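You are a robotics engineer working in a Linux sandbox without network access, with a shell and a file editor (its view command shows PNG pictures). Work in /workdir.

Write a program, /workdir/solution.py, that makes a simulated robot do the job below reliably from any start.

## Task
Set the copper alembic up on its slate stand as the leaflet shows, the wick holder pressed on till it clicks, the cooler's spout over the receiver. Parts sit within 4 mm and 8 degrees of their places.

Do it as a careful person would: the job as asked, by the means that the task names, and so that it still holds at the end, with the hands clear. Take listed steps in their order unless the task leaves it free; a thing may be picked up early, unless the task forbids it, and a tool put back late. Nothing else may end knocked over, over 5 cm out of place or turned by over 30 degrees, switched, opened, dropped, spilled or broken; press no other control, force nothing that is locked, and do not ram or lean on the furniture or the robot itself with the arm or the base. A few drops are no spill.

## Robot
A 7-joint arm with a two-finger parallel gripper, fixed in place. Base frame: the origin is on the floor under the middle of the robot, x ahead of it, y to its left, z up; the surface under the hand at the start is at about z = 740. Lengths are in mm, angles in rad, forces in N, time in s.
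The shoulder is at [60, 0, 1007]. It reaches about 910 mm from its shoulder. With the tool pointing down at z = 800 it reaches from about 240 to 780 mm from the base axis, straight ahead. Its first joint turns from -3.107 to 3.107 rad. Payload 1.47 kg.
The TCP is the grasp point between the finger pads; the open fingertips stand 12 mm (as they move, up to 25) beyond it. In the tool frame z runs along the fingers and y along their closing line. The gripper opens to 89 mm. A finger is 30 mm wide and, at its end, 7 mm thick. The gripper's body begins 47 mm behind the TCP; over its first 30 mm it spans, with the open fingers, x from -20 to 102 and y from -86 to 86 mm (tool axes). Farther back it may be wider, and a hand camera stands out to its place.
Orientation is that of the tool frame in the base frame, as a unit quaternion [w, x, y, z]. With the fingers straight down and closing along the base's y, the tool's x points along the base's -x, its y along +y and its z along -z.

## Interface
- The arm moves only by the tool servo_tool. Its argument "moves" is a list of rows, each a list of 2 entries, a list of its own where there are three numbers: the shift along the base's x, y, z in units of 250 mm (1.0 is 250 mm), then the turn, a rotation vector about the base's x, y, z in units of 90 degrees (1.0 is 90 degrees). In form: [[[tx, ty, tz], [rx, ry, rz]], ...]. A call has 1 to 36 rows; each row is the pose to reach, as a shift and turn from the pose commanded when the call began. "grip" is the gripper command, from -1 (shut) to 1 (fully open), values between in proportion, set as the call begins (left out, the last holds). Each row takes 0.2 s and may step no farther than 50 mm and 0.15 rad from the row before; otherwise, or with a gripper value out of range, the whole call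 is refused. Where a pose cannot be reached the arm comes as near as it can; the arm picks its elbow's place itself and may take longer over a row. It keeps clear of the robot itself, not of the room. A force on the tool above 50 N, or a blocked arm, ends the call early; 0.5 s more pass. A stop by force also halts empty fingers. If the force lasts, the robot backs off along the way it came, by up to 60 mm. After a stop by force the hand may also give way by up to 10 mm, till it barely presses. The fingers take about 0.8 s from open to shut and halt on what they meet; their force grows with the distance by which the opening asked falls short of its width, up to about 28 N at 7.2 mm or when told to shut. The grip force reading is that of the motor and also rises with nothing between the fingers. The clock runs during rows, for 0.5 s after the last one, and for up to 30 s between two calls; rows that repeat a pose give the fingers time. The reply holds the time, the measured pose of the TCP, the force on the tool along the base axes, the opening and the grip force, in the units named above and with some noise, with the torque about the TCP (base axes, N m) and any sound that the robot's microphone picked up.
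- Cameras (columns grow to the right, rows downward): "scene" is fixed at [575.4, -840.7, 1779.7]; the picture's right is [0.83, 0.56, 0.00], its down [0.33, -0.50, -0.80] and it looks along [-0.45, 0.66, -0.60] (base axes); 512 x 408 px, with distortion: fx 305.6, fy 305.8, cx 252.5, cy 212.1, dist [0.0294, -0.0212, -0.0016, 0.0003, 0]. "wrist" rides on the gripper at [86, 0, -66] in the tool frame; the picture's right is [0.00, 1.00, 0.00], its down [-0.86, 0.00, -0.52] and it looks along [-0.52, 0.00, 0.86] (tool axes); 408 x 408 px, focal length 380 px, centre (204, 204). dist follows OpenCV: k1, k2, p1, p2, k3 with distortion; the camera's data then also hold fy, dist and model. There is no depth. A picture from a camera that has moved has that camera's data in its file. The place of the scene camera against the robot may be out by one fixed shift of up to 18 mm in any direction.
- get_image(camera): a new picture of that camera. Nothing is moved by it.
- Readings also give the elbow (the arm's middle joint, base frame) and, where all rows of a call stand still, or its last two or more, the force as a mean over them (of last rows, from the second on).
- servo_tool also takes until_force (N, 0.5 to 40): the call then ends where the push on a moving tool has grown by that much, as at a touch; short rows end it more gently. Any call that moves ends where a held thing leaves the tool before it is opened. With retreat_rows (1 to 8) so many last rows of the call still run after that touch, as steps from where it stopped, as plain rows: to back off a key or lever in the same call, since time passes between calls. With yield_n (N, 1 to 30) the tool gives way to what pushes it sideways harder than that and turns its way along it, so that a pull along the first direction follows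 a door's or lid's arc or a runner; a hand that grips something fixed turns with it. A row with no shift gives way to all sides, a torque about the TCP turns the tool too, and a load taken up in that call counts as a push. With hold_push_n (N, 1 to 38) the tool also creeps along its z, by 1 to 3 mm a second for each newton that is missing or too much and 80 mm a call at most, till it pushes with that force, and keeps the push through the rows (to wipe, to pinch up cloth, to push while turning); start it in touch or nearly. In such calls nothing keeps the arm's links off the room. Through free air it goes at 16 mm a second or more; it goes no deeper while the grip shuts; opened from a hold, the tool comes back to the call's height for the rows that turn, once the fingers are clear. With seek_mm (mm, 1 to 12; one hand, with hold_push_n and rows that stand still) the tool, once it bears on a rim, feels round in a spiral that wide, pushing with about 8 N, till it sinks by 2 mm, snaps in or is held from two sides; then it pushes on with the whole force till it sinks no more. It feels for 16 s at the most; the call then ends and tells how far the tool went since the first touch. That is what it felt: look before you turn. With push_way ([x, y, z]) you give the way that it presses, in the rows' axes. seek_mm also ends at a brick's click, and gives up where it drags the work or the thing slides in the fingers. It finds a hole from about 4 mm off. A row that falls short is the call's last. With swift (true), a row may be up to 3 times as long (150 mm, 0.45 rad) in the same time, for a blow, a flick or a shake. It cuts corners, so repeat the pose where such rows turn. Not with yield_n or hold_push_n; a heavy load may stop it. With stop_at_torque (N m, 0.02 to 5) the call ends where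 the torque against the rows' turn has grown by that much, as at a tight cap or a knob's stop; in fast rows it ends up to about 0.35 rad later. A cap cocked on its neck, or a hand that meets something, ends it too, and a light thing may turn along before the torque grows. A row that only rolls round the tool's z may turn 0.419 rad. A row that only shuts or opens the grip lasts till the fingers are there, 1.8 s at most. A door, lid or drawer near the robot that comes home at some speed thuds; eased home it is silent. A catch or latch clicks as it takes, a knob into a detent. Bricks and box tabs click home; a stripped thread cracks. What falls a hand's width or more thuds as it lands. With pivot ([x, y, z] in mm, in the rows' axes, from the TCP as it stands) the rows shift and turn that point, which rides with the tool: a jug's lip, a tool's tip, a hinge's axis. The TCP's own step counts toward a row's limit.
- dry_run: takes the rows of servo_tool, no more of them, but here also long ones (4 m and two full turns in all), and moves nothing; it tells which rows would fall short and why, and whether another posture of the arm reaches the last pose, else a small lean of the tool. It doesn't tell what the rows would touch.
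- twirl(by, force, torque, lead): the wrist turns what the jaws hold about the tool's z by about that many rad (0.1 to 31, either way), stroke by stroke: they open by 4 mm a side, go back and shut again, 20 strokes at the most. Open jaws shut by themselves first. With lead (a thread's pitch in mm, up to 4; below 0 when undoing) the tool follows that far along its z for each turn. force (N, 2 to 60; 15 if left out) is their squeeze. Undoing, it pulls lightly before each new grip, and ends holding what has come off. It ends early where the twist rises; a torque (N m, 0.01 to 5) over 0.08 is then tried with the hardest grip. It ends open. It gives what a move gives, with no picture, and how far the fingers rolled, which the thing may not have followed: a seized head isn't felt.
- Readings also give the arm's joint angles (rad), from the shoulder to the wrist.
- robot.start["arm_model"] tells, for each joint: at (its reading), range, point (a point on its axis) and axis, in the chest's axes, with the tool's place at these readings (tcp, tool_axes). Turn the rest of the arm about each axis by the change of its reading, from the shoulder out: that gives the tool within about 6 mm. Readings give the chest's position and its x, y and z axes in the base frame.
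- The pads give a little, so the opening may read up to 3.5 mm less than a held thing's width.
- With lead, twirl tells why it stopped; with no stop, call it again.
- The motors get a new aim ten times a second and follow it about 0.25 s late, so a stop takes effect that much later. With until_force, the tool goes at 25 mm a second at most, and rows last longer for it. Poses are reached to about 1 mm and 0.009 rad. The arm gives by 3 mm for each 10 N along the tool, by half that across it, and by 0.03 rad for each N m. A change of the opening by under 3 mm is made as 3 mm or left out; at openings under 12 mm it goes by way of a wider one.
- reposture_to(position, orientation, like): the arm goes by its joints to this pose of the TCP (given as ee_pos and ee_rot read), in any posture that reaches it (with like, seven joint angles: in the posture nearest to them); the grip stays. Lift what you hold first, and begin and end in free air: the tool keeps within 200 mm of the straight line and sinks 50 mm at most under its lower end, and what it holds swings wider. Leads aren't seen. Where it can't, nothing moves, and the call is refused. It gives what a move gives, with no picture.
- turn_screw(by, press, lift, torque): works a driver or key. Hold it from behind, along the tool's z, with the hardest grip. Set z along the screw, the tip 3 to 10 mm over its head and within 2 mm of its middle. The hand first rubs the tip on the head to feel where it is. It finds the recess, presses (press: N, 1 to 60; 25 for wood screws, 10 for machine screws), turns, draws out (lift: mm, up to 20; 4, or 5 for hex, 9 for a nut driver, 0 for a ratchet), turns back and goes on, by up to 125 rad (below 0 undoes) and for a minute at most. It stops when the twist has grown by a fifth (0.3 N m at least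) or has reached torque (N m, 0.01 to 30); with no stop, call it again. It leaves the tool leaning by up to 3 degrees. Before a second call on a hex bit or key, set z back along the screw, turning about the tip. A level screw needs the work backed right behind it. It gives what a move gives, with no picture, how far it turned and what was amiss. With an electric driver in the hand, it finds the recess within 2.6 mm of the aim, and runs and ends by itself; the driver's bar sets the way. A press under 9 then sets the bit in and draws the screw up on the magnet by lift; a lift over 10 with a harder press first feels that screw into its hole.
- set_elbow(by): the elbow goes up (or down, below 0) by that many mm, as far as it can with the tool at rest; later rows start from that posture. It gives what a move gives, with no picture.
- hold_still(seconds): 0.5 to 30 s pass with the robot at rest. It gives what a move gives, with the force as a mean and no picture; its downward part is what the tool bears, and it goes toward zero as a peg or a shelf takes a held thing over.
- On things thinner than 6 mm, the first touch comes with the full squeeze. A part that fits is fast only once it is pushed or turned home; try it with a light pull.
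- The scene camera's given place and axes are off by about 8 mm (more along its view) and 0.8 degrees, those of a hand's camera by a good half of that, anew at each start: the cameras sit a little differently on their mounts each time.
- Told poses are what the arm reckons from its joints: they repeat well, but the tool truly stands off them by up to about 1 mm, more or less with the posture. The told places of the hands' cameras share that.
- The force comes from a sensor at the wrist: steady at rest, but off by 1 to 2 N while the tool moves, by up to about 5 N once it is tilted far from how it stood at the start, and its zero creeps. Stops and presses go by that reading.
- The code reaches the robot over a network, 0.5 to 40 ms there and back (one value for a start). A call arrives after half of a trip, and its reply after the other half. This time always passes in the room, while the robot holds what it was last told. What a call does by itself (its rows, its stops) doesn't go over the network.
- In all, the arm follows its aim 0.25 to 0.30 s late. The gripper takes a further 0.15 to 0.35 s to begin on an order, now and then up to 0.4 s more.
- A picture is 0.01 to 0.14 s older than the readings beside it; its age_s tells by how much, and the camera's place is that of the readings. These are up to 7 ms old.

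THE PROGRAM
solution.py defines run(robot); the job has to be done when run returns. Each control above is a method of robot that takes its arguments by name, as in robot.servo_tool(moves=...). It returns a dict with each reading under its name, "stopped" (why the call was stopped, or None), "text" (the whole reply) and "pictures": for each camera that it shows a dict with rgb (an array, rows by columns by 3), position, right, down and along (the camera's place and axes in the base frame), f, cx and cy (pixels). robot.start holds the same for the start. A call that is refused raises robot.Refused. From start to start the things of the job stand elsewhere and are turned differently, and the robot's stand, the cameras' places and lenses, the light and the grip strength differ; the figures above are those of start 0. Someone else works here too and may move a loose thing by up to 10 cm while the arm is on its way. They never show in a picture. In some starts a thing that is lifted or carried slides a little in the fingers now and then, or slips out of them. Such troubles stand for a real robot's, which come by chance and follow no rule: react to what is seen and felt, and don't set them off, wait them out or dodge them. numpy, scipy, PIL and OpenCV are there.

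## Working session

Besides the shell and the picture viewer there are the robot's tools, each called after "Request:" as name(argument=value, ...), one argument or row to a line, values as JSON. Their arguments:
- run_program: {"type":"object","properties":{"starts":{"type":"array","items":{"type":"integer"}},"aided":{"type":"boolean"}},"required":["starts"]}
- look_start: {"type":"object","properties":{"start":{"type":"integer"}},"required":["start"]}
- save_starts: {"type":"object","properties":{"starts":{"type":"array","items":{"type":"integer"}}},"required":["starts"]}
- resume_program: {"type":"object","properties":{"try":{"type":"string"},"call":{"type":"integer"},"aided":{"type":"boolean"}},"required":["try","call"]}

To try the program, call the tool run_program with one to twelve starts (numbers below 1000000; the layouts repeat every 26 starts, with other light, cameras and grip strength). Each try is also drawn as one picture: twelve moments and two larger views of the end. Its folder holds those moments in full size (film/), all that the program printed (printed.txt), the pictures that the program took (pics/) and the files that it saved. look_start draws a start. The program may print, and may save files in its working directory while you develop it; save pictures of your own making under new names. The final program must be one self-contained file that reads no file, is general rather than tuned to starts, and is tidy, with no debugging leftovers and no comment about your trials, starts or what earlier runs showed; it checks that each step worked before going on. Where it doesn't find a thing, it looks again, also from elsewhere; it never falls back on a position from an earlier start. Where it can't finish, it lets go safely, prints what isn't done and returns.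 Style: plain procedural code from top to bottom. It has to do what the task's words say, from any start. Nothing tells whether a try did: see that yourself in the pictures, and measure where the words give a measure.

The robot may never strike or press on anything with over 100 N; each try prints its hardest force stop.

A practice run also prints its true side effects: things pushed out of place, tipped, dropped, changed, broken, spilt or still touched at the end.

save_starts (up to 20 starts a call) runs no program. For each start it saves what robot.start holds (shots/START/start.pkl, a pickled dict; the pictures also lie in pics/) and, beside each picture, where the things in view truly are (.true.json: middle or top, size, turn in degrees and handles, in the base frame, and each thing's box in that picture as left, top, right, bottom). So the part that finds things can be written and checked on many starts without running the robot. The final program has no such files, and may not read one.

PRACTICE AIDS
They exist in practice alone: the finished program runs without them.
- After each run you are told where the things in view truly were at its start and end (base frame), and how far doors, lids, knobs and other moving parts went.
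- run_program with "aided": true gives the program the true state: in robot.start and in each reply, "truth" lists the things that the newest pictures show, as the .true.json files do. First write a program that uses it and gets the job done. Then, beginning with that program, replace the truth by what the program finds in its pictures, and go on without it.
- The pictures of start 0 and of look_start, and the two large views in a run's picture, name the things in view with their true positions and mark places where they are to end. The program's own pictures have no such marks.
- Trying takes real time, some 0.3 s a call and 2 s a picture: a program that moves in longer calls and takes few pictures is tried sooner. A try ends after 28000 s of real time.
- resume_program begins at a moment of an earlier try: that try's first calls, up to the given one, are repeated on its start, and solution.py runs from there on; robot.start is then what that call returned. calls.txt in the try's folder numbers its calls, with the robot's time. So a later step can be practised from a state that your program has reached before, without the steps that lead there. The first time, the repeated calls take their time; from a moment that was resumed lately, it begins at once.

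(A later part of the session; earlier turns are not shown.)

```bash
cd /workdir && cat src/40_arm.py src/45_move.py src/50_look.py
```

```text
# ---------------------------------------------------------------- arm and hand geometry

def arm_frames(q):
    """Tool pose, joint axes and joint points for each row of joint angles."""
    arm = job.arm
    R = np.tile(job.chest[:3, :3], (len(q), 1, 1))
    t = np.tile(job.chest[:3, 3], (len(q), 1))
    axes, points = np.zeros((2, len(q), 7, 3))
    for j in range(7):
        K = np.cross(np.eye(3), arm.axis[j])
        angle = (q[:, j] - arm.at[j])[:, None, None]
        axes[:, j], points[:, j] = R @ arm.axis[j], R @ arm.point[j] + t
        R = R @ (np.eye(3) + np.sin(angle) * K + (1 - np.cos(angle)) * (K @ K))
        t = points[:, j] - R @ arm.point[j]
    T = np.tile(np.eye(4), (len(q), 1, 1))
    T[:, :3, :3], T[:, :3, 3] = R @ arm.tool_axes.T, R @ arm.tcp + t
    return T, axes, points


def solve_arm(tools, near=None):
    """Joint angles for tool poses, elbow up or close to near, and whether each pose is reached."""
    goal, along = tools[:, :3, 3], tools[:, :3, 2]
    low, high = job.arm.range.T + [[0.1], [-0.1]]
    low[3] = STRAIGHT_ELBOW
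    if near is None:
        wrist = goal - 200 * along - job.shoulder
        q = np.tile([0, 0.1, 0, 1.9, 0, 1.1, 0], (len(tools), 1))
        q[:, 0] = np.arctan2(wrist[:, 1], wrist[:, 0])
    else:
        q = np.broadcast_to(near, (len(tools), 7)).copy()
    rounds = 24 if near is None else 10
    for k in range(rounds):
        T, axes, points = arm_frames(q)
        z = T[:, :3, 2]
        error = np.c_[(goal - T[:, :3, 3]) / 300, np.cross(z, along)]
        swing = axes - (axes * z[:, None]).sum(2, keepdims=True) * z[:, None]
        J = np.concatenate([np.cross(axes, T[:, None, :3, 3] - points) / 300, swing], 2)
        Jt = J.transpose(0, 2, 1)
        pull = -q * [0, 0, 0.4, 0, 0.1, 0, 0] * (near is None and k < rounds - 6)
        rest = error[..., None] - Jt @ pull[..., None]
        step = pull + (J @ np.linalg.solve(Jt @ J + 1e-3 * np.eye(6), rest))[..., 0]
        step *= np.minimum(1, 0.4 / (np.abs(step).max(1, keepdims=True) + 1e-9))
        q[:, :6] = np.clip(q + step, low, high)[:, :6]
    T = arm_frames(q)[0]
    x = tools[:, :3, 0]
    q[:, 6] += np.arctan2((x * T[:, :3, 1]).sum(1), (x * T[:, :3, 0]).sum(1))
    miss = np.linalg.norm(goal - T[:, :3, 3], axis=1) + 200 * angle_between(T[:, :3, 2], along)
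    reached = (miss < 1.5) & (np.abs(q[:, 6]) < high[6] - 0.1)
    q[:, 6] = np.clip(q[:, 6], low[6], high[6])
    return q, reached


def fingertip(opening):
    """How far the fingertips stand beyond the TCP; the fingers swing on 55 mm links."""
    return np.sqrt(55.0 ** 2 - (opening / 2 - 8.9) ** 2) - 30


def hand_balls(opening):
    """Balls (x, y, z, radius) in the tool frame that fill the fingers, and the rest of the hand."""
    tip, half = fingertip(opening), opening / 2
    fingers = [(x, half + 3.5, tip - back, 3.5) for x in (-12, -6, 0, 6, 12) for back in (3.5, 9, 16, 24, 32)]
    fingers += [(x, half + out, tip, 0) for x in (-15, 0, 15) for out in (0, 7)]
    fingers += [(x, half, tip - back, 0) for x in (-15, 15) for back in (7, 14, 22)]
    fingers += [(x, half + 7, tip - back, 6.5) for x in (-9, 0, 9) for back in (17, 27, 37)]
    fingers += [(x, half + 9, tip - 50, 10) for x in (-6, 6)]
    fingers += [(0, half + 22, tip - 62, 10), (0, half + 33, tip - 75, 10), (0, half + 22, tip - 88, 10)]
    fingers += [(0, half / 2 + 12, tip / 2 - 52, 10)]
    fingers += [(x, -y, z, r) for x, y, z, r in fingers]
    body = [(x, y, -58, 11) for x in (-11, 11) for y in (-40, -20, 0, 20, 40)]
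    body += [(0, y, z, r) for z, r, wide in ((-80, 28, 24), (-110, 34, 14)) for y in (-wide, wide)]
    body += [(0, 0, z, 43) for z in (-145, -180, -215, -248)]
    body += [(93, 0, -83, 24), (68, 0, -100, 12), (48, 0, -114, 12)]
    return np.array(fingers), np.array(body, float)


def distance_to(points, things, with_table=True):
    """Distance from each point to the table or the nearest thing; beyond 60 mm it may be told too small."""
    flat = points.reshape(-1, 3)
    nearest = flat[:, 2] - job.table if with_table else np.full(len(flat), 500.0)
    for thing, T in things:
        local = (flat - T[:3, 3]) @ T[:3, :3]
        rough = np.sqrt(((local - thing.middle) ** 2).sum(1)) - thing.size
        near = np.flatnonzero(rough < nearest)
        far = rough[near] > 100
        nearest[near[far]] = rough[near[far]]
        near = near[~far]
        for shape in thing.pieces if len(near) else ():
            nearest[near] = np.minimum(nearest[near], gap_to(shape, local[near]))
    return nearest.reshape(points.shape[:-1])


def hand_room(tools, opening, obstacles, with_table=True, roughly=False):
    """Smallest gap between the hand and the obstacles; the hand's body keeps a margin of its own.
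    Roughly, only the fingers' edges and the bulkiest balls count."""
    fingers, body = hand_balls(opening)
    balls = np.r_[fingers, body + [0, 0, 0, 4]]
    if roughly:
        balls = balls[((balls[:, 3] == 0) & (balls[:, 2] > fingertip(opening) - 1)) | (balls[:, 3] > 25)]
    return (distance_to(carry(tools, balls[:, :3]), obstacles, with_table) - balls[:, 3]).min(-1)


def load_room(tools, obstacles):
    """Smallest gap between the hand, with what it holds, and the obstacles."""
    room = hand_room(tools, job.opening, obstacles)
    if job.held:
        room = np.minimum(room, distance_to(carry(tools @ job.in_hand, PARTS[job.held].dots[::2]), obstacles).min(1))
    return room


def arm_room(q, obstacles):
    """Smallest gap between the arm's links and the obstacles, less a margin for the elbow's freedom."""
    _, axes, points = arm_frames(q)
    wrist, elbow = points[:, 4], points[:, 3]
    bend = wrist - 190 * axes[:, 4]
    links = [wrist, (2 * wrist + bend) / 3, (wrist + 2 * bend) / 3, bend, (bend + elbow) / 2, elbow,
             (elbow + job.shoulder) / 2, wrist + 30 * axes[:, 5], wrist - 30 * axes[:, 5]]
    return distance_to(np.stack(links, 1), obstacles).min(1) - 65


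def clear_of_robot(tools):
    """Whether the hand keeps away from the robot's own column."""
    points = carry(tools, [(0, 0, 0), (93, 0, -83), (0, 0, -120), (0, 0, -248)])
    return np.linalg.norm((points - job.shoulder)[..., :2], axis=2).min(1) > 165


# ---------------------------------------------------------------- moving

def take_readings(reply, aim=None):
    """Notes a reply's readings and the pose that the arm is now told to hold; raises Slipped if the part is gone."""
    w, x, y, z = reply["ee_rot"]
    job.tool = pose(reply["ee_pos"], Rotation.from_quat([x, y, z, w]).as_rotvec())
    job.aim = job.tool if aim is None or off_by(aim) > 12 else aim
    job.q = np.array(reply["joint angles"], float)
    job.opening = reply["opening"]
    job.force = np.array(reply["wrist_force"], float)
    if job.held and job.opening < job.grip_width - 6:
        name, job.held = job.held, None
        job.poses[name] = job.tool @ job.in_hand
        raise Slipped(f"the {name} slipped out of the fingers")
    return reply


def servo(poses, **options):
    """One call that leads the tool through the poses."""
    shifts = (poses[:, :3, 3] - job.aim[:3, 3]) / 250
    turns = turn_between(job.aim, poses) / (np.pi / 2)
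    reply = job.robot.servo_tool(moves=[[s.tolist(), t.tolist()] for s, t in zip(shifts, turns)], **options)
    aim = poses[-1]
    if reply["stopped"]:
        corners = np.r_[job.aim[None], poses]
        line = np.concatenate([straight(a, b, 0.2) for a, b in zip(corners, corners[1:])])
        aim = line[np.linalg.norm(line[:, :3, 3] - reply["ee_pos"], axis=1).argmin()]
    return take_readings(reply, aim)


def straight(start, end, stride=40.0):
    """Poses along the straight way from start to end, one for each row."""
    shift, turn = end[:3, 3] - start[:3, 3], turn_between(start, end)
    count = int(np.clip(np.ceil(max(np.linalg.norm(shift) / stride, np.linalg.norm(turn) / 0.12)), 1, 34))
    share = np.arange(1, count + 1)[:, None] / count
    return pose(start[:3, 3] + share * shift, share * turn) @ shifted(start, -start[:3, 3])


def glide(goal, stride=40.0, **options):
    return servo(straight(job.aim, goal, stride), **options)


def off_by(goal):
    return np.linalg.norm(goal[:3, 3] - job.tool[:3, 3]) + 100 * np.linalg.norm(turn_between(job.tool, goal))


def set_opening(opening):
    return servo(job.aim[None], grip=float(np.clip(2 * opening / FULL_OPENING - 1, -1, 1)))


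def joint_path(corners):
    """Joint angles along straight joint moves through the corners, a row's length apart."""
    path = [corners[0][None]]
    for a, b in zip(corners, corners[1:]):
        T = arm_frames(np.linspace(a, b, 13))[0]
        shift = np.linalg.norm(np.diff(T[:, :3, 3], axis=0), axis=1).max()
        turn = np.linalg.norm(turn_between(T[:-1], T[1:]), axis=1).max()
        count = int(np.ceil(12 * max(shift / 36, turn / 0.125, 1e-3)))
        path.append(np.linspace(a, b, count + 1)[1:])
    return np.concatenate(path)


def path_is_free(path, obstacles):
    """Whether hand, load and arm keep their distance; near its ends a path may be as close as they are."""
    path = np.r_[path, (path[1:] + path[:-1]) / 2]
    tools = arm_frames(path)[0]
    room = np.minimum(load_room(tools, obstacles), arm_room(path, obstacles) + 20)
    needed = np.full(len(path), 25.0)
    for end in (0, len(path) // 2):
        away = np.linalg.norm(tools[:, :3, 3] - tools[end, :3, 3], axis=1)
        needed = np.minimum(needed, room[end] - 2 + 0.15 * away)
    return (room >= needed).all() and clear_of_robot(tools).sum() >= len(path) - 2


def route(goal_q):
    """Corners of the shortest free one of some joint paths that rise, cross over and come down; or None."""
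    obstacles = others_than()
    ends = np.stack([job.q, goal_q])
    tools = arm_frames(ends)[0]
    outward = unit((tools[:, :3, 3] - job.shoulder) * [1, 1, 0])
    routes = [list(ends)]
    for height in (0, 35, 70, 120, 180, 250, 330):
        rise = tools[:, 2, 3].max() + height - tools[:, 2, 3]
        above = solve_arm(shifted(tools, rise[:, None] * UP), ends)[0]
        routes.append([job.q, above[0], above[1], goal_q])
        for inward in (90, 200):
            drawn_in = solve_arm(shifted(tools, rise[:, None] * UP - inward * outward), above)[0]
            routes.append([job.q, above[0], drawn_in[0], drawn_in[1], above[1], goal_q])
            routes.append([job.q, drawn_in[0], drawn_in[1], goal_q])
    paths = [joint_path(corners) for corners in routes]
    places = [arm_frames(path)[0][:, :3, 3] for path in paths]
    lengths = [np.linalg.norm(np.diff(p, axis=0), axis=1).sum() + p[:, 2].max() for p in places]
    for i in np.argsort(lengths):
        if path_is_free(paths[i], obstacles):
            return routes[i]
    return None


def swing_to(goal, goal_q):
    """Moves by the joints to a pose, or along the same way by rows where that is refused."""
    x, y, z, w = Rotation.from_matrix(goal[:3, :3]).as_quat().tolist()
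    try:
        reply = job.robot.reposture_to(position=goal[:3, 3].tolist(), orientation=[w, x, y, z], like=goal_q.tolist())
        take_readings(reply, None if reply["stopped"] else goal)
    except job.robot.Refused:
        poses = arm_frames(joint_path([job.q, goal_q])[1:])[0]
        poses[-1] = goal
        for rows in np.array_split(poses, 1 + len(poses) // 16):
            reply = servo(np.r_[straight(job.aim, rows[0]), rows[1:]][:36])
            if reply["stopped"] or off_by(rows[-1]) > 8:
                return False
    return not reply["stopped"] and off_by(goal) < 8


def travel(goal, goal_q):
    """Goes to a tool pose through free air; tells whether it got there."""
    for _ in range(2):
        corners = route(goal_q)
        if corners is None:
            return False
        stops = [corners[0]]
        for corner in corners[1:]:
            change = np.abs(corner - stops[-1])
            if change.max() > 0.03:
                stops.extend(np.linspace(stops[-1], corner, 2 + int(change[:6].max() / 1.1))[1:])
        legs = [(arm_frames(q[None])[0][0], q) for q in stops[1:-1]] + [(goal, goal_q)]
        if all(swing_to(*leg) for leg in legs):
            return True
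    return False
# ---------------------------------------------------------------- looking

def take_view():
    return make_view(job.robot.get_image(camera="wrist")["pictures"]["wrist"])


def look_around(point, distance, slants, subject=None, toward=None):
    """Views of a point from different sides, one for each wished slant (degrees off the vertical), as far
    as the arm can take them. Only the subject may stand in the line of sight."""
    slant, heading, roll, scale = combinations(np.radians([10, 21, 32, 44, 56]), np.arange(12) * np.pi / 6,
                                               np.arange(8) * np.pi / 4, [1, 1.3, 1.7])
    cameras = (pose(point, leaning(slant, heading)) @ pose((scale * distance)[:, None] * UP)
               @ pose(turn=(heading + roll)[:, None] * UP) @ pose(turn=[np.pi, 0, 0]))
    tools = cameras @ np.linalg.inv(job.mount)
    lean = angle_between(tools[:, :3, 2], -UP)
    kept = np.flatnonzero((lean < 1.0) & clear_of_robot(tools))
    q, reached = solve_arm(tools[kept])
    kept, q = kept[reached], q[reached]
    obstacles = others_than()
    room = np.minimum(hand_room(tools[kept], FULL_OPENING, obstacles), load_room(tools[kept], obstacles))
    free = (room > 25) & (arm_room(q, obstacles) > 10)
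    kept, q = kept[free], q[free]
    sight = point + unit(cameras[kept, None, :3, 3] - point) * np.arange(25, 180, 8)[:, None]
    hidden = distance_to(sight, hiders(subject)).min(1, initial=99) < 8 if subject else 0
    cost = 2.5 * (scale[kept] - 1) + 0.6 * lean[kept] + 2.0 * hidden
    if toward is not None:
        cost += 0.5 * (1 - np.cos(heading[kept] - toward))
    views = []
    for wished in np.radians(slants):
        ranking = cost + 2.2 * np.abs(slant[kept] - wished) + 0.08 * np.abs(q - job.q).sum(1)
        for i in np.argsort(ranking)[:5]:
            if travel(tools[kept[i]], q[i]):
                if not job.held and job.opening < FULL_OPENING - 4:
                    set_opening(FULL_OPENING)
                views.append(take_view())
                apart = np.abs(np.angle(np.exp(1j * (heading[kept] - heading[kept[i]]))))
                cost += 2.2 * np.maximum(1 - apart / 1.9, 0) ** 1.5
                break
    if not views:
        raise Trouble("the arm can't bring the camera to where it has to look")
    return views


def sweep_for_stand():
    """Looks over the table, ever farther to both sides of the hand, until the stand is in view."""
    ahead = np.arctan2(*(job.tool[:3, 3] - job.shoulder)[1::-1])
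    for distance, turn in zip(*combinations([560, 430, 690], [0, 0.5, -0.5, 1.0, -1.0, 1.5, -1.5])):
        way = np.array([np.cos(ahead + turn), np.sin(ahead + turn), 0])
        point = job.shoulder * [1, 1, 0] + distance * way + (TABLE_Z + BOARD_THICKNESS) * UP
        views = look_around(point, 560, [21], toward=ahead + turn + np.pi)
        x, y, heading = combinations(*[np.arange(-260, 261, 13)] * 2, np.radians(np.arange(0, 180, 7.5)))
        slate, contrast = find_slab(STAND, pose(point + np.c_[x, y, 0 * x], heading[:, None] * UP), views, -1)
        fits = [fit(STAND, T, views, [4, 4, 8, 0, 0, 0.02]) for T in slate @ spins(2)]
        stand, support = max(fits, key=lambda found: found[1])
        if contrast > 0.4 and support > 0.29:
            return stand
    raise Trouble("the slate stand is nowhere to be seen")


def measure_stand(stand, views, rounds):
    """Fits the stand, the board and the camera's seat on the hand to the views."""
    views = [view for view in views if views_of(stand[:3, 3], [view], 20, 1)]
    stand, = calibrate([(STAND, stand, views, [5, 5, 6, 0, 0, 0.02])], rounds)
    for view in views:
        view.open = open_pixels(view)
    board = fit(BOARD, stand, views, [4, 4, 0, 0, 0, 0.015])[0]
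    job.poses.update(stand=stand, board=board, posts=board)
    return stand


def find_leaflet(views):
    """Notes where the leaflet stands behind the board; tells whether it is seen."""
    u, v, turn = combinations(np.arange(-300, 301, 15), np.arange(130, 341, 12), np.radians(np.arange(-28, 29, 4)))
    poses = (job.poses["board"] @ pose(np.c_[u, v, 0 * u - BOARD_THICKNESS], turn[:, None] * UP)
             @ pose(turn=[LEAFLET_SLOPE, 0, 0]))
    leaflet, contrast = find_slab(LEAFLET, poses, views, 1)
    if contrast > 0.4:
        job.poses["leaflet"] = leaflet
    return contrast > 0.4


def slate_colour(views):
    points = carry(job.poses["stand"], np.stack(combinations(np.arange(-130, 131, 10), [-45, 45], [SLATE]), 1))
    pixels = [project(view, points)[0] for view in views]
    return np.median(np.concatenate([sample(v.rgb, p)[sample(v.open, p) > 0] for v, p in zip(views, pixels)]), 0)


def survey():
    """Looks the whole table over: the stand, the leaflet, what is in its place already and the loose parts."""
    job.poses, job.table = {}, TABLE_Z + 230 + 60 * ("column" in job.seated)
    stand = sweep_for_stand()
    views = []
    for along in (330, 110, -110, -330):
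        views += look_around(carry(stand, [along, 15, 15]), 400, [32, 32, 32])
    stand = measure_stand(stand, views, (14, 10, 6, 4, -2, -1.5))
    for along in (0, -150, 150):
        views += look_around(carry(stand, [along, 200, 30]), 560, [32], toward=heading_of(stand) - np.pi / 2)
        if find_leaflet(views):
            break
    job.table = TABLE_Z + 140 + 150 * ("column" in job.seated)
    close = look_around(carry(stand, [-60, 0, 30]), 230, [32, 21, 32])
    close += look_around(carry(stand, [50, 0, 70]), 190, [32, 10, 44])
    stand = measure_stand(stand, views + close, (6, -2, -1.5, -1.2, -1))
    job.table, job.slate_colour = stand[2, 3] - BOARD_THICKNESS, slate_colour(views)
    earlier, job.seated = job.seated, []
    for name in PARTS:
        if name in earlier and PARTS[name].base in job.seated + ["stand"]:
            check_seat(name, views_of(carry(place_of(name), PARTS[name].middle), views + close, 20, 5))
    if "pipe" not in job.seated:
        job.poses["pipe"] = fit(PARTS["pipe"], job.poses["posts"] @ PIPE_ON_BOARD, views, [2, 2, 1, 0.02, 0.01, 0.01])[0]
    find_parts([name for name in ROUND_PARTS if name not in job.poses], views, stand[:3, 3], 700)
    for along, behind in ((-400, 200), (400, 200), (-200, -130), (200, -130), (-450, -50), (450, -50), (0, 170)):
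        missing = [name for name in ROUND_PARTS if name not in job.poses]
        if missing:
            point = carry(stand, [along, behind, 10])
            find_parts(missing, look_around(point, 360, [44, 32, 44]), point, 260)


def locate(name):
    """Looks closely at a loose part, and round about if it isn't where it was. Notes its pose and
    returns the views."""
    thing = PARTS[name]
    for _ in range(3):
        if name not in job.poses:
            break
        T = job.poses[name]
        middle = carry(T, thing.middle)
        views = look_around(middle, 150 + thing.size, [32, 44, 21] if tilt_of(T) > 1 else [32, 32], name)
        del job.poses[name]
        paint(views)
        if name == "pipe":
            T, merit = judge(name, T, views, [2, 2, 2, 0.03, 0.02, 0.02])
        else:
            merit, _, T = max([offer(name, T, views)] + offers_at(middle, [name], views), key=lambda o: o[0])
        note(name, "located", merit, T)
        if merit > LIKELY:
            job.poses[name] = T
            return views
        if name != "pipe":
            find_parts([name], look_around(middle, 340, [32, 44, 32]), middle, 200)
    raise Trouble(f"the {name} isn't to be found")


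def place_of(name):
    """The pose that a part is to have, on its base as that was last seen."""
    thing, stand = PARTS[name], job.poses["stand"]
    if name == "pipe":
        short, long = job.poses["dome"][:3, 3], job.poses["coil"][:3, 3]
        middle = (short + long) / 2 * [1, 1, 0] + (long[2] + thing.place[2]) * UP
        return pose(middle, np.arctan2(*(long - short)[1::-1]) * UP)
    return pose(job.poses[thing.base][:3, 3], heading_of(stand) * UP) @ pose(thing.place)


def check_seat(name, views):
    """Measures a part at its place and tells whether it sits there well."""
    place = place_of(name)
    job.poses.pop(name, None)
    T, support = fit(PARTS[name], place, views, [2, 2, 3.5, 0.05, 0.05, 0.08], hiders(name), axes=place[:3, :3])
    off = carry(np.linalg.inv(place), T[:3, 3])
    turned = np.degrees(angle_between(T[:3, 0], place[:3, 0])) if name in KEYED else 0
    note(name, "checked", support, off, tilt_of(T), turned)
    if support < 0.2:
        return False
    if np.hypot(*off[:2]) > 3.2 or abs(off[2]) > 2.5 or tilt_of(T) > 5 or turned > 7:
        job.poses[name] = T
        return False
    level = pose(T[:3, 3] * [1, 1, 0] + place[2, 3] * UP, heading_of(T) * UP)
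    job.poses[name] = fit(PARTS[name], level, views, [1, 1, 0.2, 0.003, 0.003, 0.02], hiders(name), rounds=(-1.5, -1))[0]
    job.seated.append(name)
    return True
```

```bash
cd /workdir && cat src/60_plan.py src/70_work.py
```

```text
# ---------------------------------------------------------------- planning grips

def zone_holds(thing, radius, low, high):
    """Tool poses, in the part's frame, that put the pads on a zone; with what each costs."""
    slant, level, across, deep = combinations(np.radians(np.arange(0, 136, 11.25)), np.linspace(low + 1.5, high - 1.5, 8),
                                              [0, -5, 5, -10, 10], [0, 3, 6, 10, 15])
    tip = fingertip(2 * radius)
    tools = (pose(level[:, None] * UP, (np.pi + slant)[:, None] * [0, 1, 0])
             @ pose(np.c_[across, 0 * deep, deep - tip]))
    heights = np.linspace(low, high, 60)
    x, _, z = np.moveaxis(carry(np.linalg.inv(tools), heights[:, None] * UP), -1, 0)
    on_pads = (np.abs(x) < 14.5) & (z < tip - 0.3) & (z > tip - 27)
    contact = on_pads.mean(1) * (high - low)
    centre = (on_pads * heights).sum(1) / np.maximum(on_pads.sum(1), 1)
    beyond = tip - (on_pads * z).sum(1) / np.maximum(on_pads.sum(1), 1)
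    cost = (1.2 * np.maximum(1 - contact / 18, 0) + 0.02 * np.abs(across) + 0.15 * np.maximum(6 - beyond, 0)
            + 0.008 * np.abs(centre - thing.middle[2]) * np.sin(slant))
    cost[(contact < 5.3) | (hand_room(tools @ pose(0.5 * UP), 2 * radius + 2.4, [(thing, pose())], False) < 0.7)] = np.inf
    best = cost.reshape(13, 8, 25).argmin(1)
    chosen = (np.arange(13)[:, None] * 200 + best * 25 + np.arange(25)).ravel()
    chosen = chosen[np.isfinite(cost[chosen])]
    return tools[chosen], cost[chosen]


@functools.cache
def holds_of(name):
    """The ways to hold a part: the tool's pose in the part's frame, the width between the pads, how much wider
    the fingers stand while they come and go, and a cost."""
    thing, holds = PARTS[name], []
    for radius, low, high in thing.zones:
        tools, costs = zone_holds(thing, radius, low, high)
        tools, costs = np.r_[tools, tools @ spins(2)[1]], np.r_[costs, costs]
        for gape, extra in ((17, 0), (9, 0.5)):
            room = np.min([hand_room(tools @ pose(-back * UP), 2 * radius + gape, [(thing, pose())], False)
                           for back in (0, 14, 30, STANDOFF)], 0)
            holds += [SimpleNamespace(tool=tool, width=2 * radius, gape=gape, cost=cost + extra)
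                      for tool, cost in zip(tools[room > 1], costs[room > 1])]
    if name == "pipe":
        for slant, side in zip(*combinations([0, 0.25, -0.25, 0.5, -0.5], [0, 1])):
            tool = pose([5, 0, 97], [0, np.pi + slant, 0]) @ pose((12 - fingertip(9.6)) * UP) @ spins(2)[side]
            holds.append(SimpleNamespace(tool=tool, width=9.6, gape=20, cost=1.5 * (tool[0, 0] < 0)))
    return holds


def lean_cost(tools):
    return (angle_between(tools[..., :3, 2], -UP) / 0.75) ** 2


def tight_cost(room):
    return np.where(room > 0.9, 1.2 * np.maximum(1 - room / 8, 0) ** 2, np.inf)


def least_costs(tools, opening, obstacles):
    """For each row of tool poses, about the least that one of them can cost."""
    cost = lean_cost(tools)
    cost[cost > 5] = np.inf
    kept = np.isfinite(cost)
    cost[kept] += tight_cost(hand_room(tools[kept], opening, obstacles, roughly=True))
    return cost.min(1)


def stance_costs(tools, hold, obstacles, rise):
    """For tool poses at which a part is taken or set down: a cost, endless where the hand has no room or the
    arm doesn't reach on the way to and from it; and the joint angles."""
    cost, joints = np.full(len(tools), np.inf), np.zeros((len(tools), 7))
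    opened = np.stack([tools @ pose(-back * UP) for back in (0, 14, 30, STANDOFF)])
    raised = np.stack([shifted(tools, share * rise * UP) for share in (0, 0.3, 0.6, 1)])
    kept = np.flatnonzero((lean_cost(tools) < 5) & clear_of_robot(tools))
    room = np.full(len(tools), np.inf)
    for poses, opening in ((opened[:1], hold.width + hold.gape), (raised, hold.width), (opened[1:], hold.width + hold.gape)):
        room[kept] = np.minimum(room[kept], hand_room(poses[:, kept], opening, obstacles).min(0))
        kept = kept[room[kept] > 0.9]
    if len(kept) == 0:
        return cost, joints
    q, reached = solve_arm(tools[kept])
    for ends in (opened[-1], raised[-1]):
        reached &= solve_arm(ends[kept], q)[1]
    reached &= arm_room(q, obstacles) > 0
    awkward = (np.maximum(0.95 - q[:, 3], 0) + 2 * np.maximum(0.45 - np.abs(q[:, 5]), 0)
               + np.maximum(np.abs(q[:, 6]) - 2.4, 0) + 0.1 * np.abs(q[:, 4]) + 0.02 * np.abs(q[:, 6]))
    total = lean_cost(tools[kept]) + tight_cost(room[kept]) + awkward
    cost[kept], joints[kept] = np.where(reached, total, np.inf), q
    return cost, joints


def turns_of(name):
    """The turns about its axis in which a part may be taken."""
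    return spins(1 if name == "pipe" else 24)


def obstacles_near(point, *left_out):
    return [(thing, T) for thing, T in others_than(*left_out)
            if np.linalg.norm(carry(T, thing.middle) - point) < thing.size + 520]


def plan_grip(name, place, steepest=180):
    """The cheapest way to take a part from where it is so that it can be set at the place, if one is given,
    with the hand at most so many degrees off the part's axis. Returns the hold, turned as it is to be taken,
    with the joint angles and the whole cost; or None."""
    thing, T, turns = PARTS[name], job.poses[name], turns_of(name)
    if name not in KEYED:
        T = T @ pose(turn=np.arctan2(T[2, 1], T[2, 0]) * UP)
    here = obstacles_near(T[:3, 3], name)
    there = [] if place is None else obstacles_near(place[:3, 3], name)
    ranked = []
    for width, gape in {(hold.width, hold.gape) for hold in holds_of(name)}:
        holds = [h for h in holds_of(name) if (h.width, h.gape) == (width, gape) and 180 - tilt_of(h.tool) <= steepest]
        tools = np.reshape([hold.tool for hold in holds], (-1, 1, 4, 4))
        least = least_costs(T @ turns @ tools, width + gape, here)
        if place is not None:
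            least += 1.3 * least_costs(place @ turns[::3] @ tools, width, there)
        ranked += [(bound + hold.cost, hold) for bound, hold in zip(least, holds)]
    best, tried = None, []
    for least, hold in sorted(ranked, key=lambda pair: pair[0]):
        if least > (best.cost - 0.2 if best else 12):
            break
        tried.append((hold.width, hold.gape, *hold.tool[:3, 0].round(2)))
        if tried.count(tried[-1]) > 3:
            continue
        tools = T @ turns @ hold.tool
        cost, q = stance_costs(tools, hold, here, 45)
        cost += hold.cost + 2 * np.abs(tools[:, 2, 1])
        if place is not None and np.isfinite(cost).any():
            setting = 1.3 * stance_costs(place @ turns @ hold.tool, hold, there, thing.depth + HOVER)[0]
            cost += setting if name in KEYED else setting.min()
        i = cost.argmin()
        if cost[i] < (best.cost if best else np.inf):
            best = SimpleNamespace(tool=np.linalg.inv(job.poses[name]) @ tools[i], width=hold.width, gape=hold.gape,
                                   q=q[i], cost=cost[i])
    return best


def choose_grip(name):
    """A hold for the part, and whether it serves to set it in its place. Where the hand would have to lean
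    far there, the part is rather stood up on a free spot first."""
    hold = plan_grip(name, place_of(name), 50)
    if hold:
        return hold, True
    for spot in free_spots(name)[:2] if tilt_of(job.poses[name]) > 5 else ():
        hold = plan_grip(name, pose(spot))
        if hold:
            return hold, False
    hold = plan_grip(name, place_of(name), 92)
    return (hold, True) if hold else (plan_grip(name, None), False)


def plan_setting(name, hold, places, rise):
    """Of the places for the held part, the one that suits the hand best, with the joint angles; or None."""
    tools = places @ np.linalg.inv(job.in_hand)
    cost, q = stance_costs(tools, hold, others_than(), rise)
    cost += 0.03 * np.abs(q - job.q).sum(1)
    i = cost.argmin()
    return (places[i], q[i]) if np.isfinite(cost[i]) else None


def free_spots(name):
    """A few roomy and well reached places on the flat of the board or the table, the best first."""
    size = PARTS[name].size
    u, v = combinations(np.arange(-480, 481, 20), np.arange(-110, 191, 20))
    spots = carry(job.poses["board"], np.c_[u, v, 0 * u])
    spots[:, 2] = ground_under(spots)
    around = ground_under(spots[:, None] + carry(spins(10), [size + 8, 0, 0]))
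    things = others_than(name, "board")
    room = np.min([distance_to(spots + height * UP, things, False) for height in (10, 50, 100)], 0) - size
    reach = np.linalg.norm((spots - job.shoulder)[:, :2], axis=1)
    merit = np.minimum(room, 90) - 0.25 * np.maximum(np.abs(reach - 540) - 60, 0)
    merit[(np.ptp(around, axis=1) > 1) | (room < 15)] = -np.inf
    chosen = []
    while len(chosen) < 4 and np.isfinite(merit.max()):
        chosen.append(spots[merit.argmax()])
        merit[np.linalg.norm(spots - chosen[-1], axis=1) < 90] = -np.inf
    return chosen
# ---------------------------------------------------------------- taking and setting

def measure_hold(view):
    """Brings the held part's pose in the hand up to date from a view. Between the pads it can only
    have slid, most likely downward, and swung about the closing line."""
    thing, start = PARTS[job.held], view.tool @ job.in_hand
    closing = view.tool[:3, 1]
    level = unit(np.cross(closing, -UP))
    options = dict(axes=np.c_[level, closing, np.cross(level, closing)],
                   about=carry(np.linalg.inv(job.in_hand), (fingertip(job.grip_width) - 8) * UP))
    twist = 0.03 if job.held == "cooler" else 0.005
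    aside = 0.3 + np.linalg.norm(job.last_down - UP @ view.tool[:3, :3]) / 2
    T, support = fit(thing, start, [view], [0.4, 0.6, 0.4, 0.005, 0.005, twist], rounds=(4, -2, -1.5, -1.2), **options)
    for slide, swing, pixels in ((3, 0.02, 16), (4, 0.08, 24), (7, 0.25, 40)):
        slid, better = fit(thing, start, [view], [aside * slide, 0.6, slide, 0.01, swing, twist],
                           rounds=(pixels, pixels // 2, 5, -2, -1.5, -1.2), **options)
        if better > support + 0.03:
            T, support = slid, better
    note(job.held, "in hand", support, view.tool, start, T)
    job.in_hand, job.last_down = np.linalg.inv(view.tool) @ T, UP @ view.tool[:3, :3]
    return support


def take(name, hold, views):
    """Grips a part as planned and lifts it; tells whether it is in the hand."""
    thing = PARTS[name]
    standoff = job.poses[name] @ hold.tool @ pose(-STANDOFF * UP)
    if not travel(standoff, solve_arm(standoff[None], hold.q)[0][0]):
        return False
    set_opening(hold.width + hold.gape)
    view = take_view()
    lean = 0.03 if tilt_of(job.poses[name]) > 0.5 else 0
    spread = [1.5, 1.5, 1, lean, lean, 0.02 * (name in KEYED)]
    T = fit(thing, job.poses[name], views + [view], spread, hiders(name), axes=job.poses[name][:3, :3], rounds=(-2, -1.5, -1))[0]
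    support = fit(thing, T, [view], np.array(spread) / 2, hiders(name), axes=T[:3, :3], rounds=(-2, -1.5))[1]
    note(name, "before the grip", support, T)
    if support < 0.15:
        return False
    job.poses[name], tool = T, T @ hold.tool
    glide(tool @ pose(-35 * UP))
    reply = glide(tool, 4, until_force=6)
    note(name, "at the grip", reply["stopped"], off_by(tool), job.force)
    if off_by(tool) < 3:
        set_opening(hold.width - 12)
        note(name, "gripped", job.opening, hold.width, job.force)
        if hold.width - 5 < job.opening < hold.width + 2:
            job.held, job.grip_width, job.last_down = name, job.opening, UP @ job.tool[:3, :3]
            job.in_hand = np.linalg.inv(job.tool) @ job.poses.pop(name)
            job.in_hand[1, 3] = np.linalg.inv(hold.tool)[1, 3]
            servo(np.stack([shifted(job.aim, up * UP) for up in (2, 5, 10, 17, 25, 35, 45)]))
            return True
        set_opening(hold.width + hold.gape)
    glide(job.aim @ pose(-STANDOFF * UP), 12)
    return False


def tool_for(place):
    """The tool pose, turned no more than need be, that puts the held part at the place."""
    if job.held not in KEYED:
        now = job.tool @ job.in_hand
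        axis = np.cross(now[:3, 2], place[:3, 2])
        place = pose(place[:3, 3], unit(axis) * angle_between(now[:3, 2], place[:3, 2])) @ shifted(now, -now[:3, 3])
    return place @ np.linalg.inv(job.in_hand)


def lower_to(tool, depth):
    """Lowers the held part gently until it bears, and urges it on once it has entered by some of the depth.
    Returns by how much the tool is then above the given pose."""
    glide(shifted(tool, (depth + 4) * UP), 8, until_force=5)
    foot = job.in_hand[:3, 3]
    goal = shifted(tool, (carry(job.aim, foot) - carry(job.tool, foot)) * [0.5, 0.5, 0] - 7 * UP)
    glide(shifted(goal, (job.aim[2, 3] - goal[2, 3]) * UP))
    for push in (4.5, 7, 10):
        reply = glide(goal, 1.4 + max(job.tool[2, 3] - tool[2, 3] - 40, 0) / 30, until_force=push)
        short = job.tool[2, 3] - tool[2, 3]
        note(job.held, "lowered", reply["stopped"], job.tool[:3, 3] - tool[:3, 3], job.force, reply["moment"])
        if short < 1 or short > depth + 0.5 or not reply["stopped"]:
            break
    return short


def let_go(hold):
    name, job.held = job.held, None
    job.poses[name] = job.tool @ job.in_hand
    set_opening(hold.width + hold.gape)
    servo(np.stack([job.aim @ pose(-back * UP) for back in (3, 7, 12, 20, 30, 42, STANDOFF)]))


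def clicks_home():
    """Pushes along the tool, harder each time, until a click is heard; then eases off."""
    start, clicked = job.aim, False
    for push in (10, 16, 22, 28, 33, 38):
        reply = servo(np.stack([job.aim] * 12), hold_push_n=push)
        job.aim = shifted(start, (job.tool[2, 3] - start[2, 3] + 0.3 * -job.force[2]) * UP)
        note("pressed", push, job.tool[:3, 3] - start[:3, 3], job.force, reply.get("heard"))
        clicked = "snap" in reply["text"] or "click" in reply["text"]
        if clicked or job.tool[2, 3] < start[2, 3] - 10:
            break
    glide(shifted(start, (job.tool[2, 3] - start[2, 3]) * UP))
    note("eased", job.tool[:3, 3] - start[:3, 3], job.force)
    return clicked


def seen_place(name, view):
    """The held part's place as the view shows its base; None if the base isn't there."""
    place, shifts = place_of(name), []
    for base in ["coil"] if name == "pipe" else [PARTS[name].base]:
        others = hiders(base) + [(PARTS[name], view.tool @ job.in_hand)]
        T, support = fit(THINGS[base], job.poses[base], [view], [0.8, 0.8, 0.1, 0, 0, 0.002], others, rounds=(5, -2, -1.5, -1))
        note(name, "base seen", support, T[:3, 3] - job.poses[base][:3, 3])
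        if support > 0.15:
            place = shifted(place, (T @ np.linalg.inv(job.poses[base]) @ place)[:3, 3] - place[:3, 3])
    return place


def seat(name, hold):
    """Carries the held part to its place and sets it in; tells whether it went all the way in."""
    thing = PARTS[name]
    rise = thing.depth + HOVER
    measure_hold(take_view())
    found = plan_setting(name, hold, place_of(name) @ spins(1 if name in KEYED else 24), rise)
    if not found:
        return False
    hover = shifted(found[0] @ np.linalg.inv(job.in_hand), rise * UP)
    if not travel(hover, solve_arm(hover[None], found[1])[0][0]):
        return False
    for aside in np.r_[np.zeros((2, 3)), carry(spins(4), [1.8, 0, 0])]:
        view = take_view()
        measure_hold(view)
        tool = shifted(tool_for(seen_place(name, view)), aside)
        if hand_room(tool[None], hold.width, others_than())[0] < -0.5:
            return False
        glide(shifted(tool, rise * UP))
        short = lower_to(tool, thing.depth)
        if name == "wick holder" and short < thing.depth - 2:
            job.clicked = angle_between(job.tool[:3, 2], -UP) < 0.1 and clicks_home()
            return True
        if short < 2.5:
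            return True
        glide(shifted(tool, rise * UP), 8)
    return False


def set_down(name, hold):
    """Puts the held part on a free spot: upright if the hand can do that, else as it lay, with its top
    toward the robot."""
    lying = job.rested
    for upright in (True, False):
        for spot in free_spots(name):
            inward = np.arctan2(*(job.shoulder - spot)[1::-1]) - np.arctan2(lying[1, 2], lying[0, 2])
            turns = (inward + np.radians([0, 25, -25, 50, -50]))[:, None] * UP
            places = pose(spot) @ (spins(24) if upright else pose(turn=turns) @ shifted(lying, -carry(lying, PARTS[name].middle)))
            places = shifted(places, (spot[2] - carry(places[0], PARTS[name].dots)[:, 2].min()) * UP)
            found = plan_setting(name, hold, places, 45)
            if not found:
                continue
            tool = found[0] @ np.linalg.inv(job.in_hand)
            if travel(shifted(tool, 45 * UP), solve_arm(shifted(tool, 45 * UP)[None], found[1])[0][0]):
                measure_hold(take_view())
                lower_to(tool_for(found[0]), 0)
                let_go(hold)
                return
    raise Trouble(f"there is no free spot for the {name}")


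def mount(name):
    """Takes a part and sets it in its place, by way of a free spot where it has to be gripped anew."""
    thing = PARTS[name]
    for _ in range(3):
        views = locate(name)
        hold, direct = choose_grip(name)
        if hold is None:
            raise Trouble(f"the hand has no room to take the {name}")
        note(name, "plan", direct, hold.cost, hold.width, hold.gape, job.poses[name] @ hold.tool, hold.tool)
        job.rested, job.hold = job.poses[name], hold
        if not take(name, hold, views):
            continue
        if not (direct and seat(name, hold)):
            set_down(name, hold)
            continue
        let_go(hold)
        top = carry(place_of(name), thing.middle * (1 if name == "pipe" else 1.6))
        if check_seat(name, look_around(top, 150 + thing.size, [32, 44], name)):
            return
    raise Trouble(f"the {name} won't sit in its place")


def prepare(robot):
    start = robot.start
    job.robot, job.held, job.seated, job.poses = robot, None, [], {}
    take_readings(start)
    job.arm = SimpleNamespace(**{key: np.array(value, float) for key, value in start["arm_model"].items()})
    job.arm.axis = unit(job.arm.axis)
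    job.chest = pose(start["chest position"])
    job.shoulder = carry(job.chest, job.arm.point[0])
    job.mount, job.mount_error = np.linalg.inv(job.tool) @ told_pose(start["pictures"]["wrist"]), np.eye(4)


def run(robot):
    prepare(robot)
    for _ in range(2):
        try:
            survey()
            for name in PARTS:
                if name not in job.seated:
                    mount(name)
            break
        except Trouble as trouble:
            print(f"Trouble: {trouble}.")
            if job.held:
                set_down(job.held, job.hold)
    missing = [name for name in PARTS if name not in job.seated]
    print("Not in place: " + ", ".join(missing) + "." if missing else "The alembic is set up.")
```

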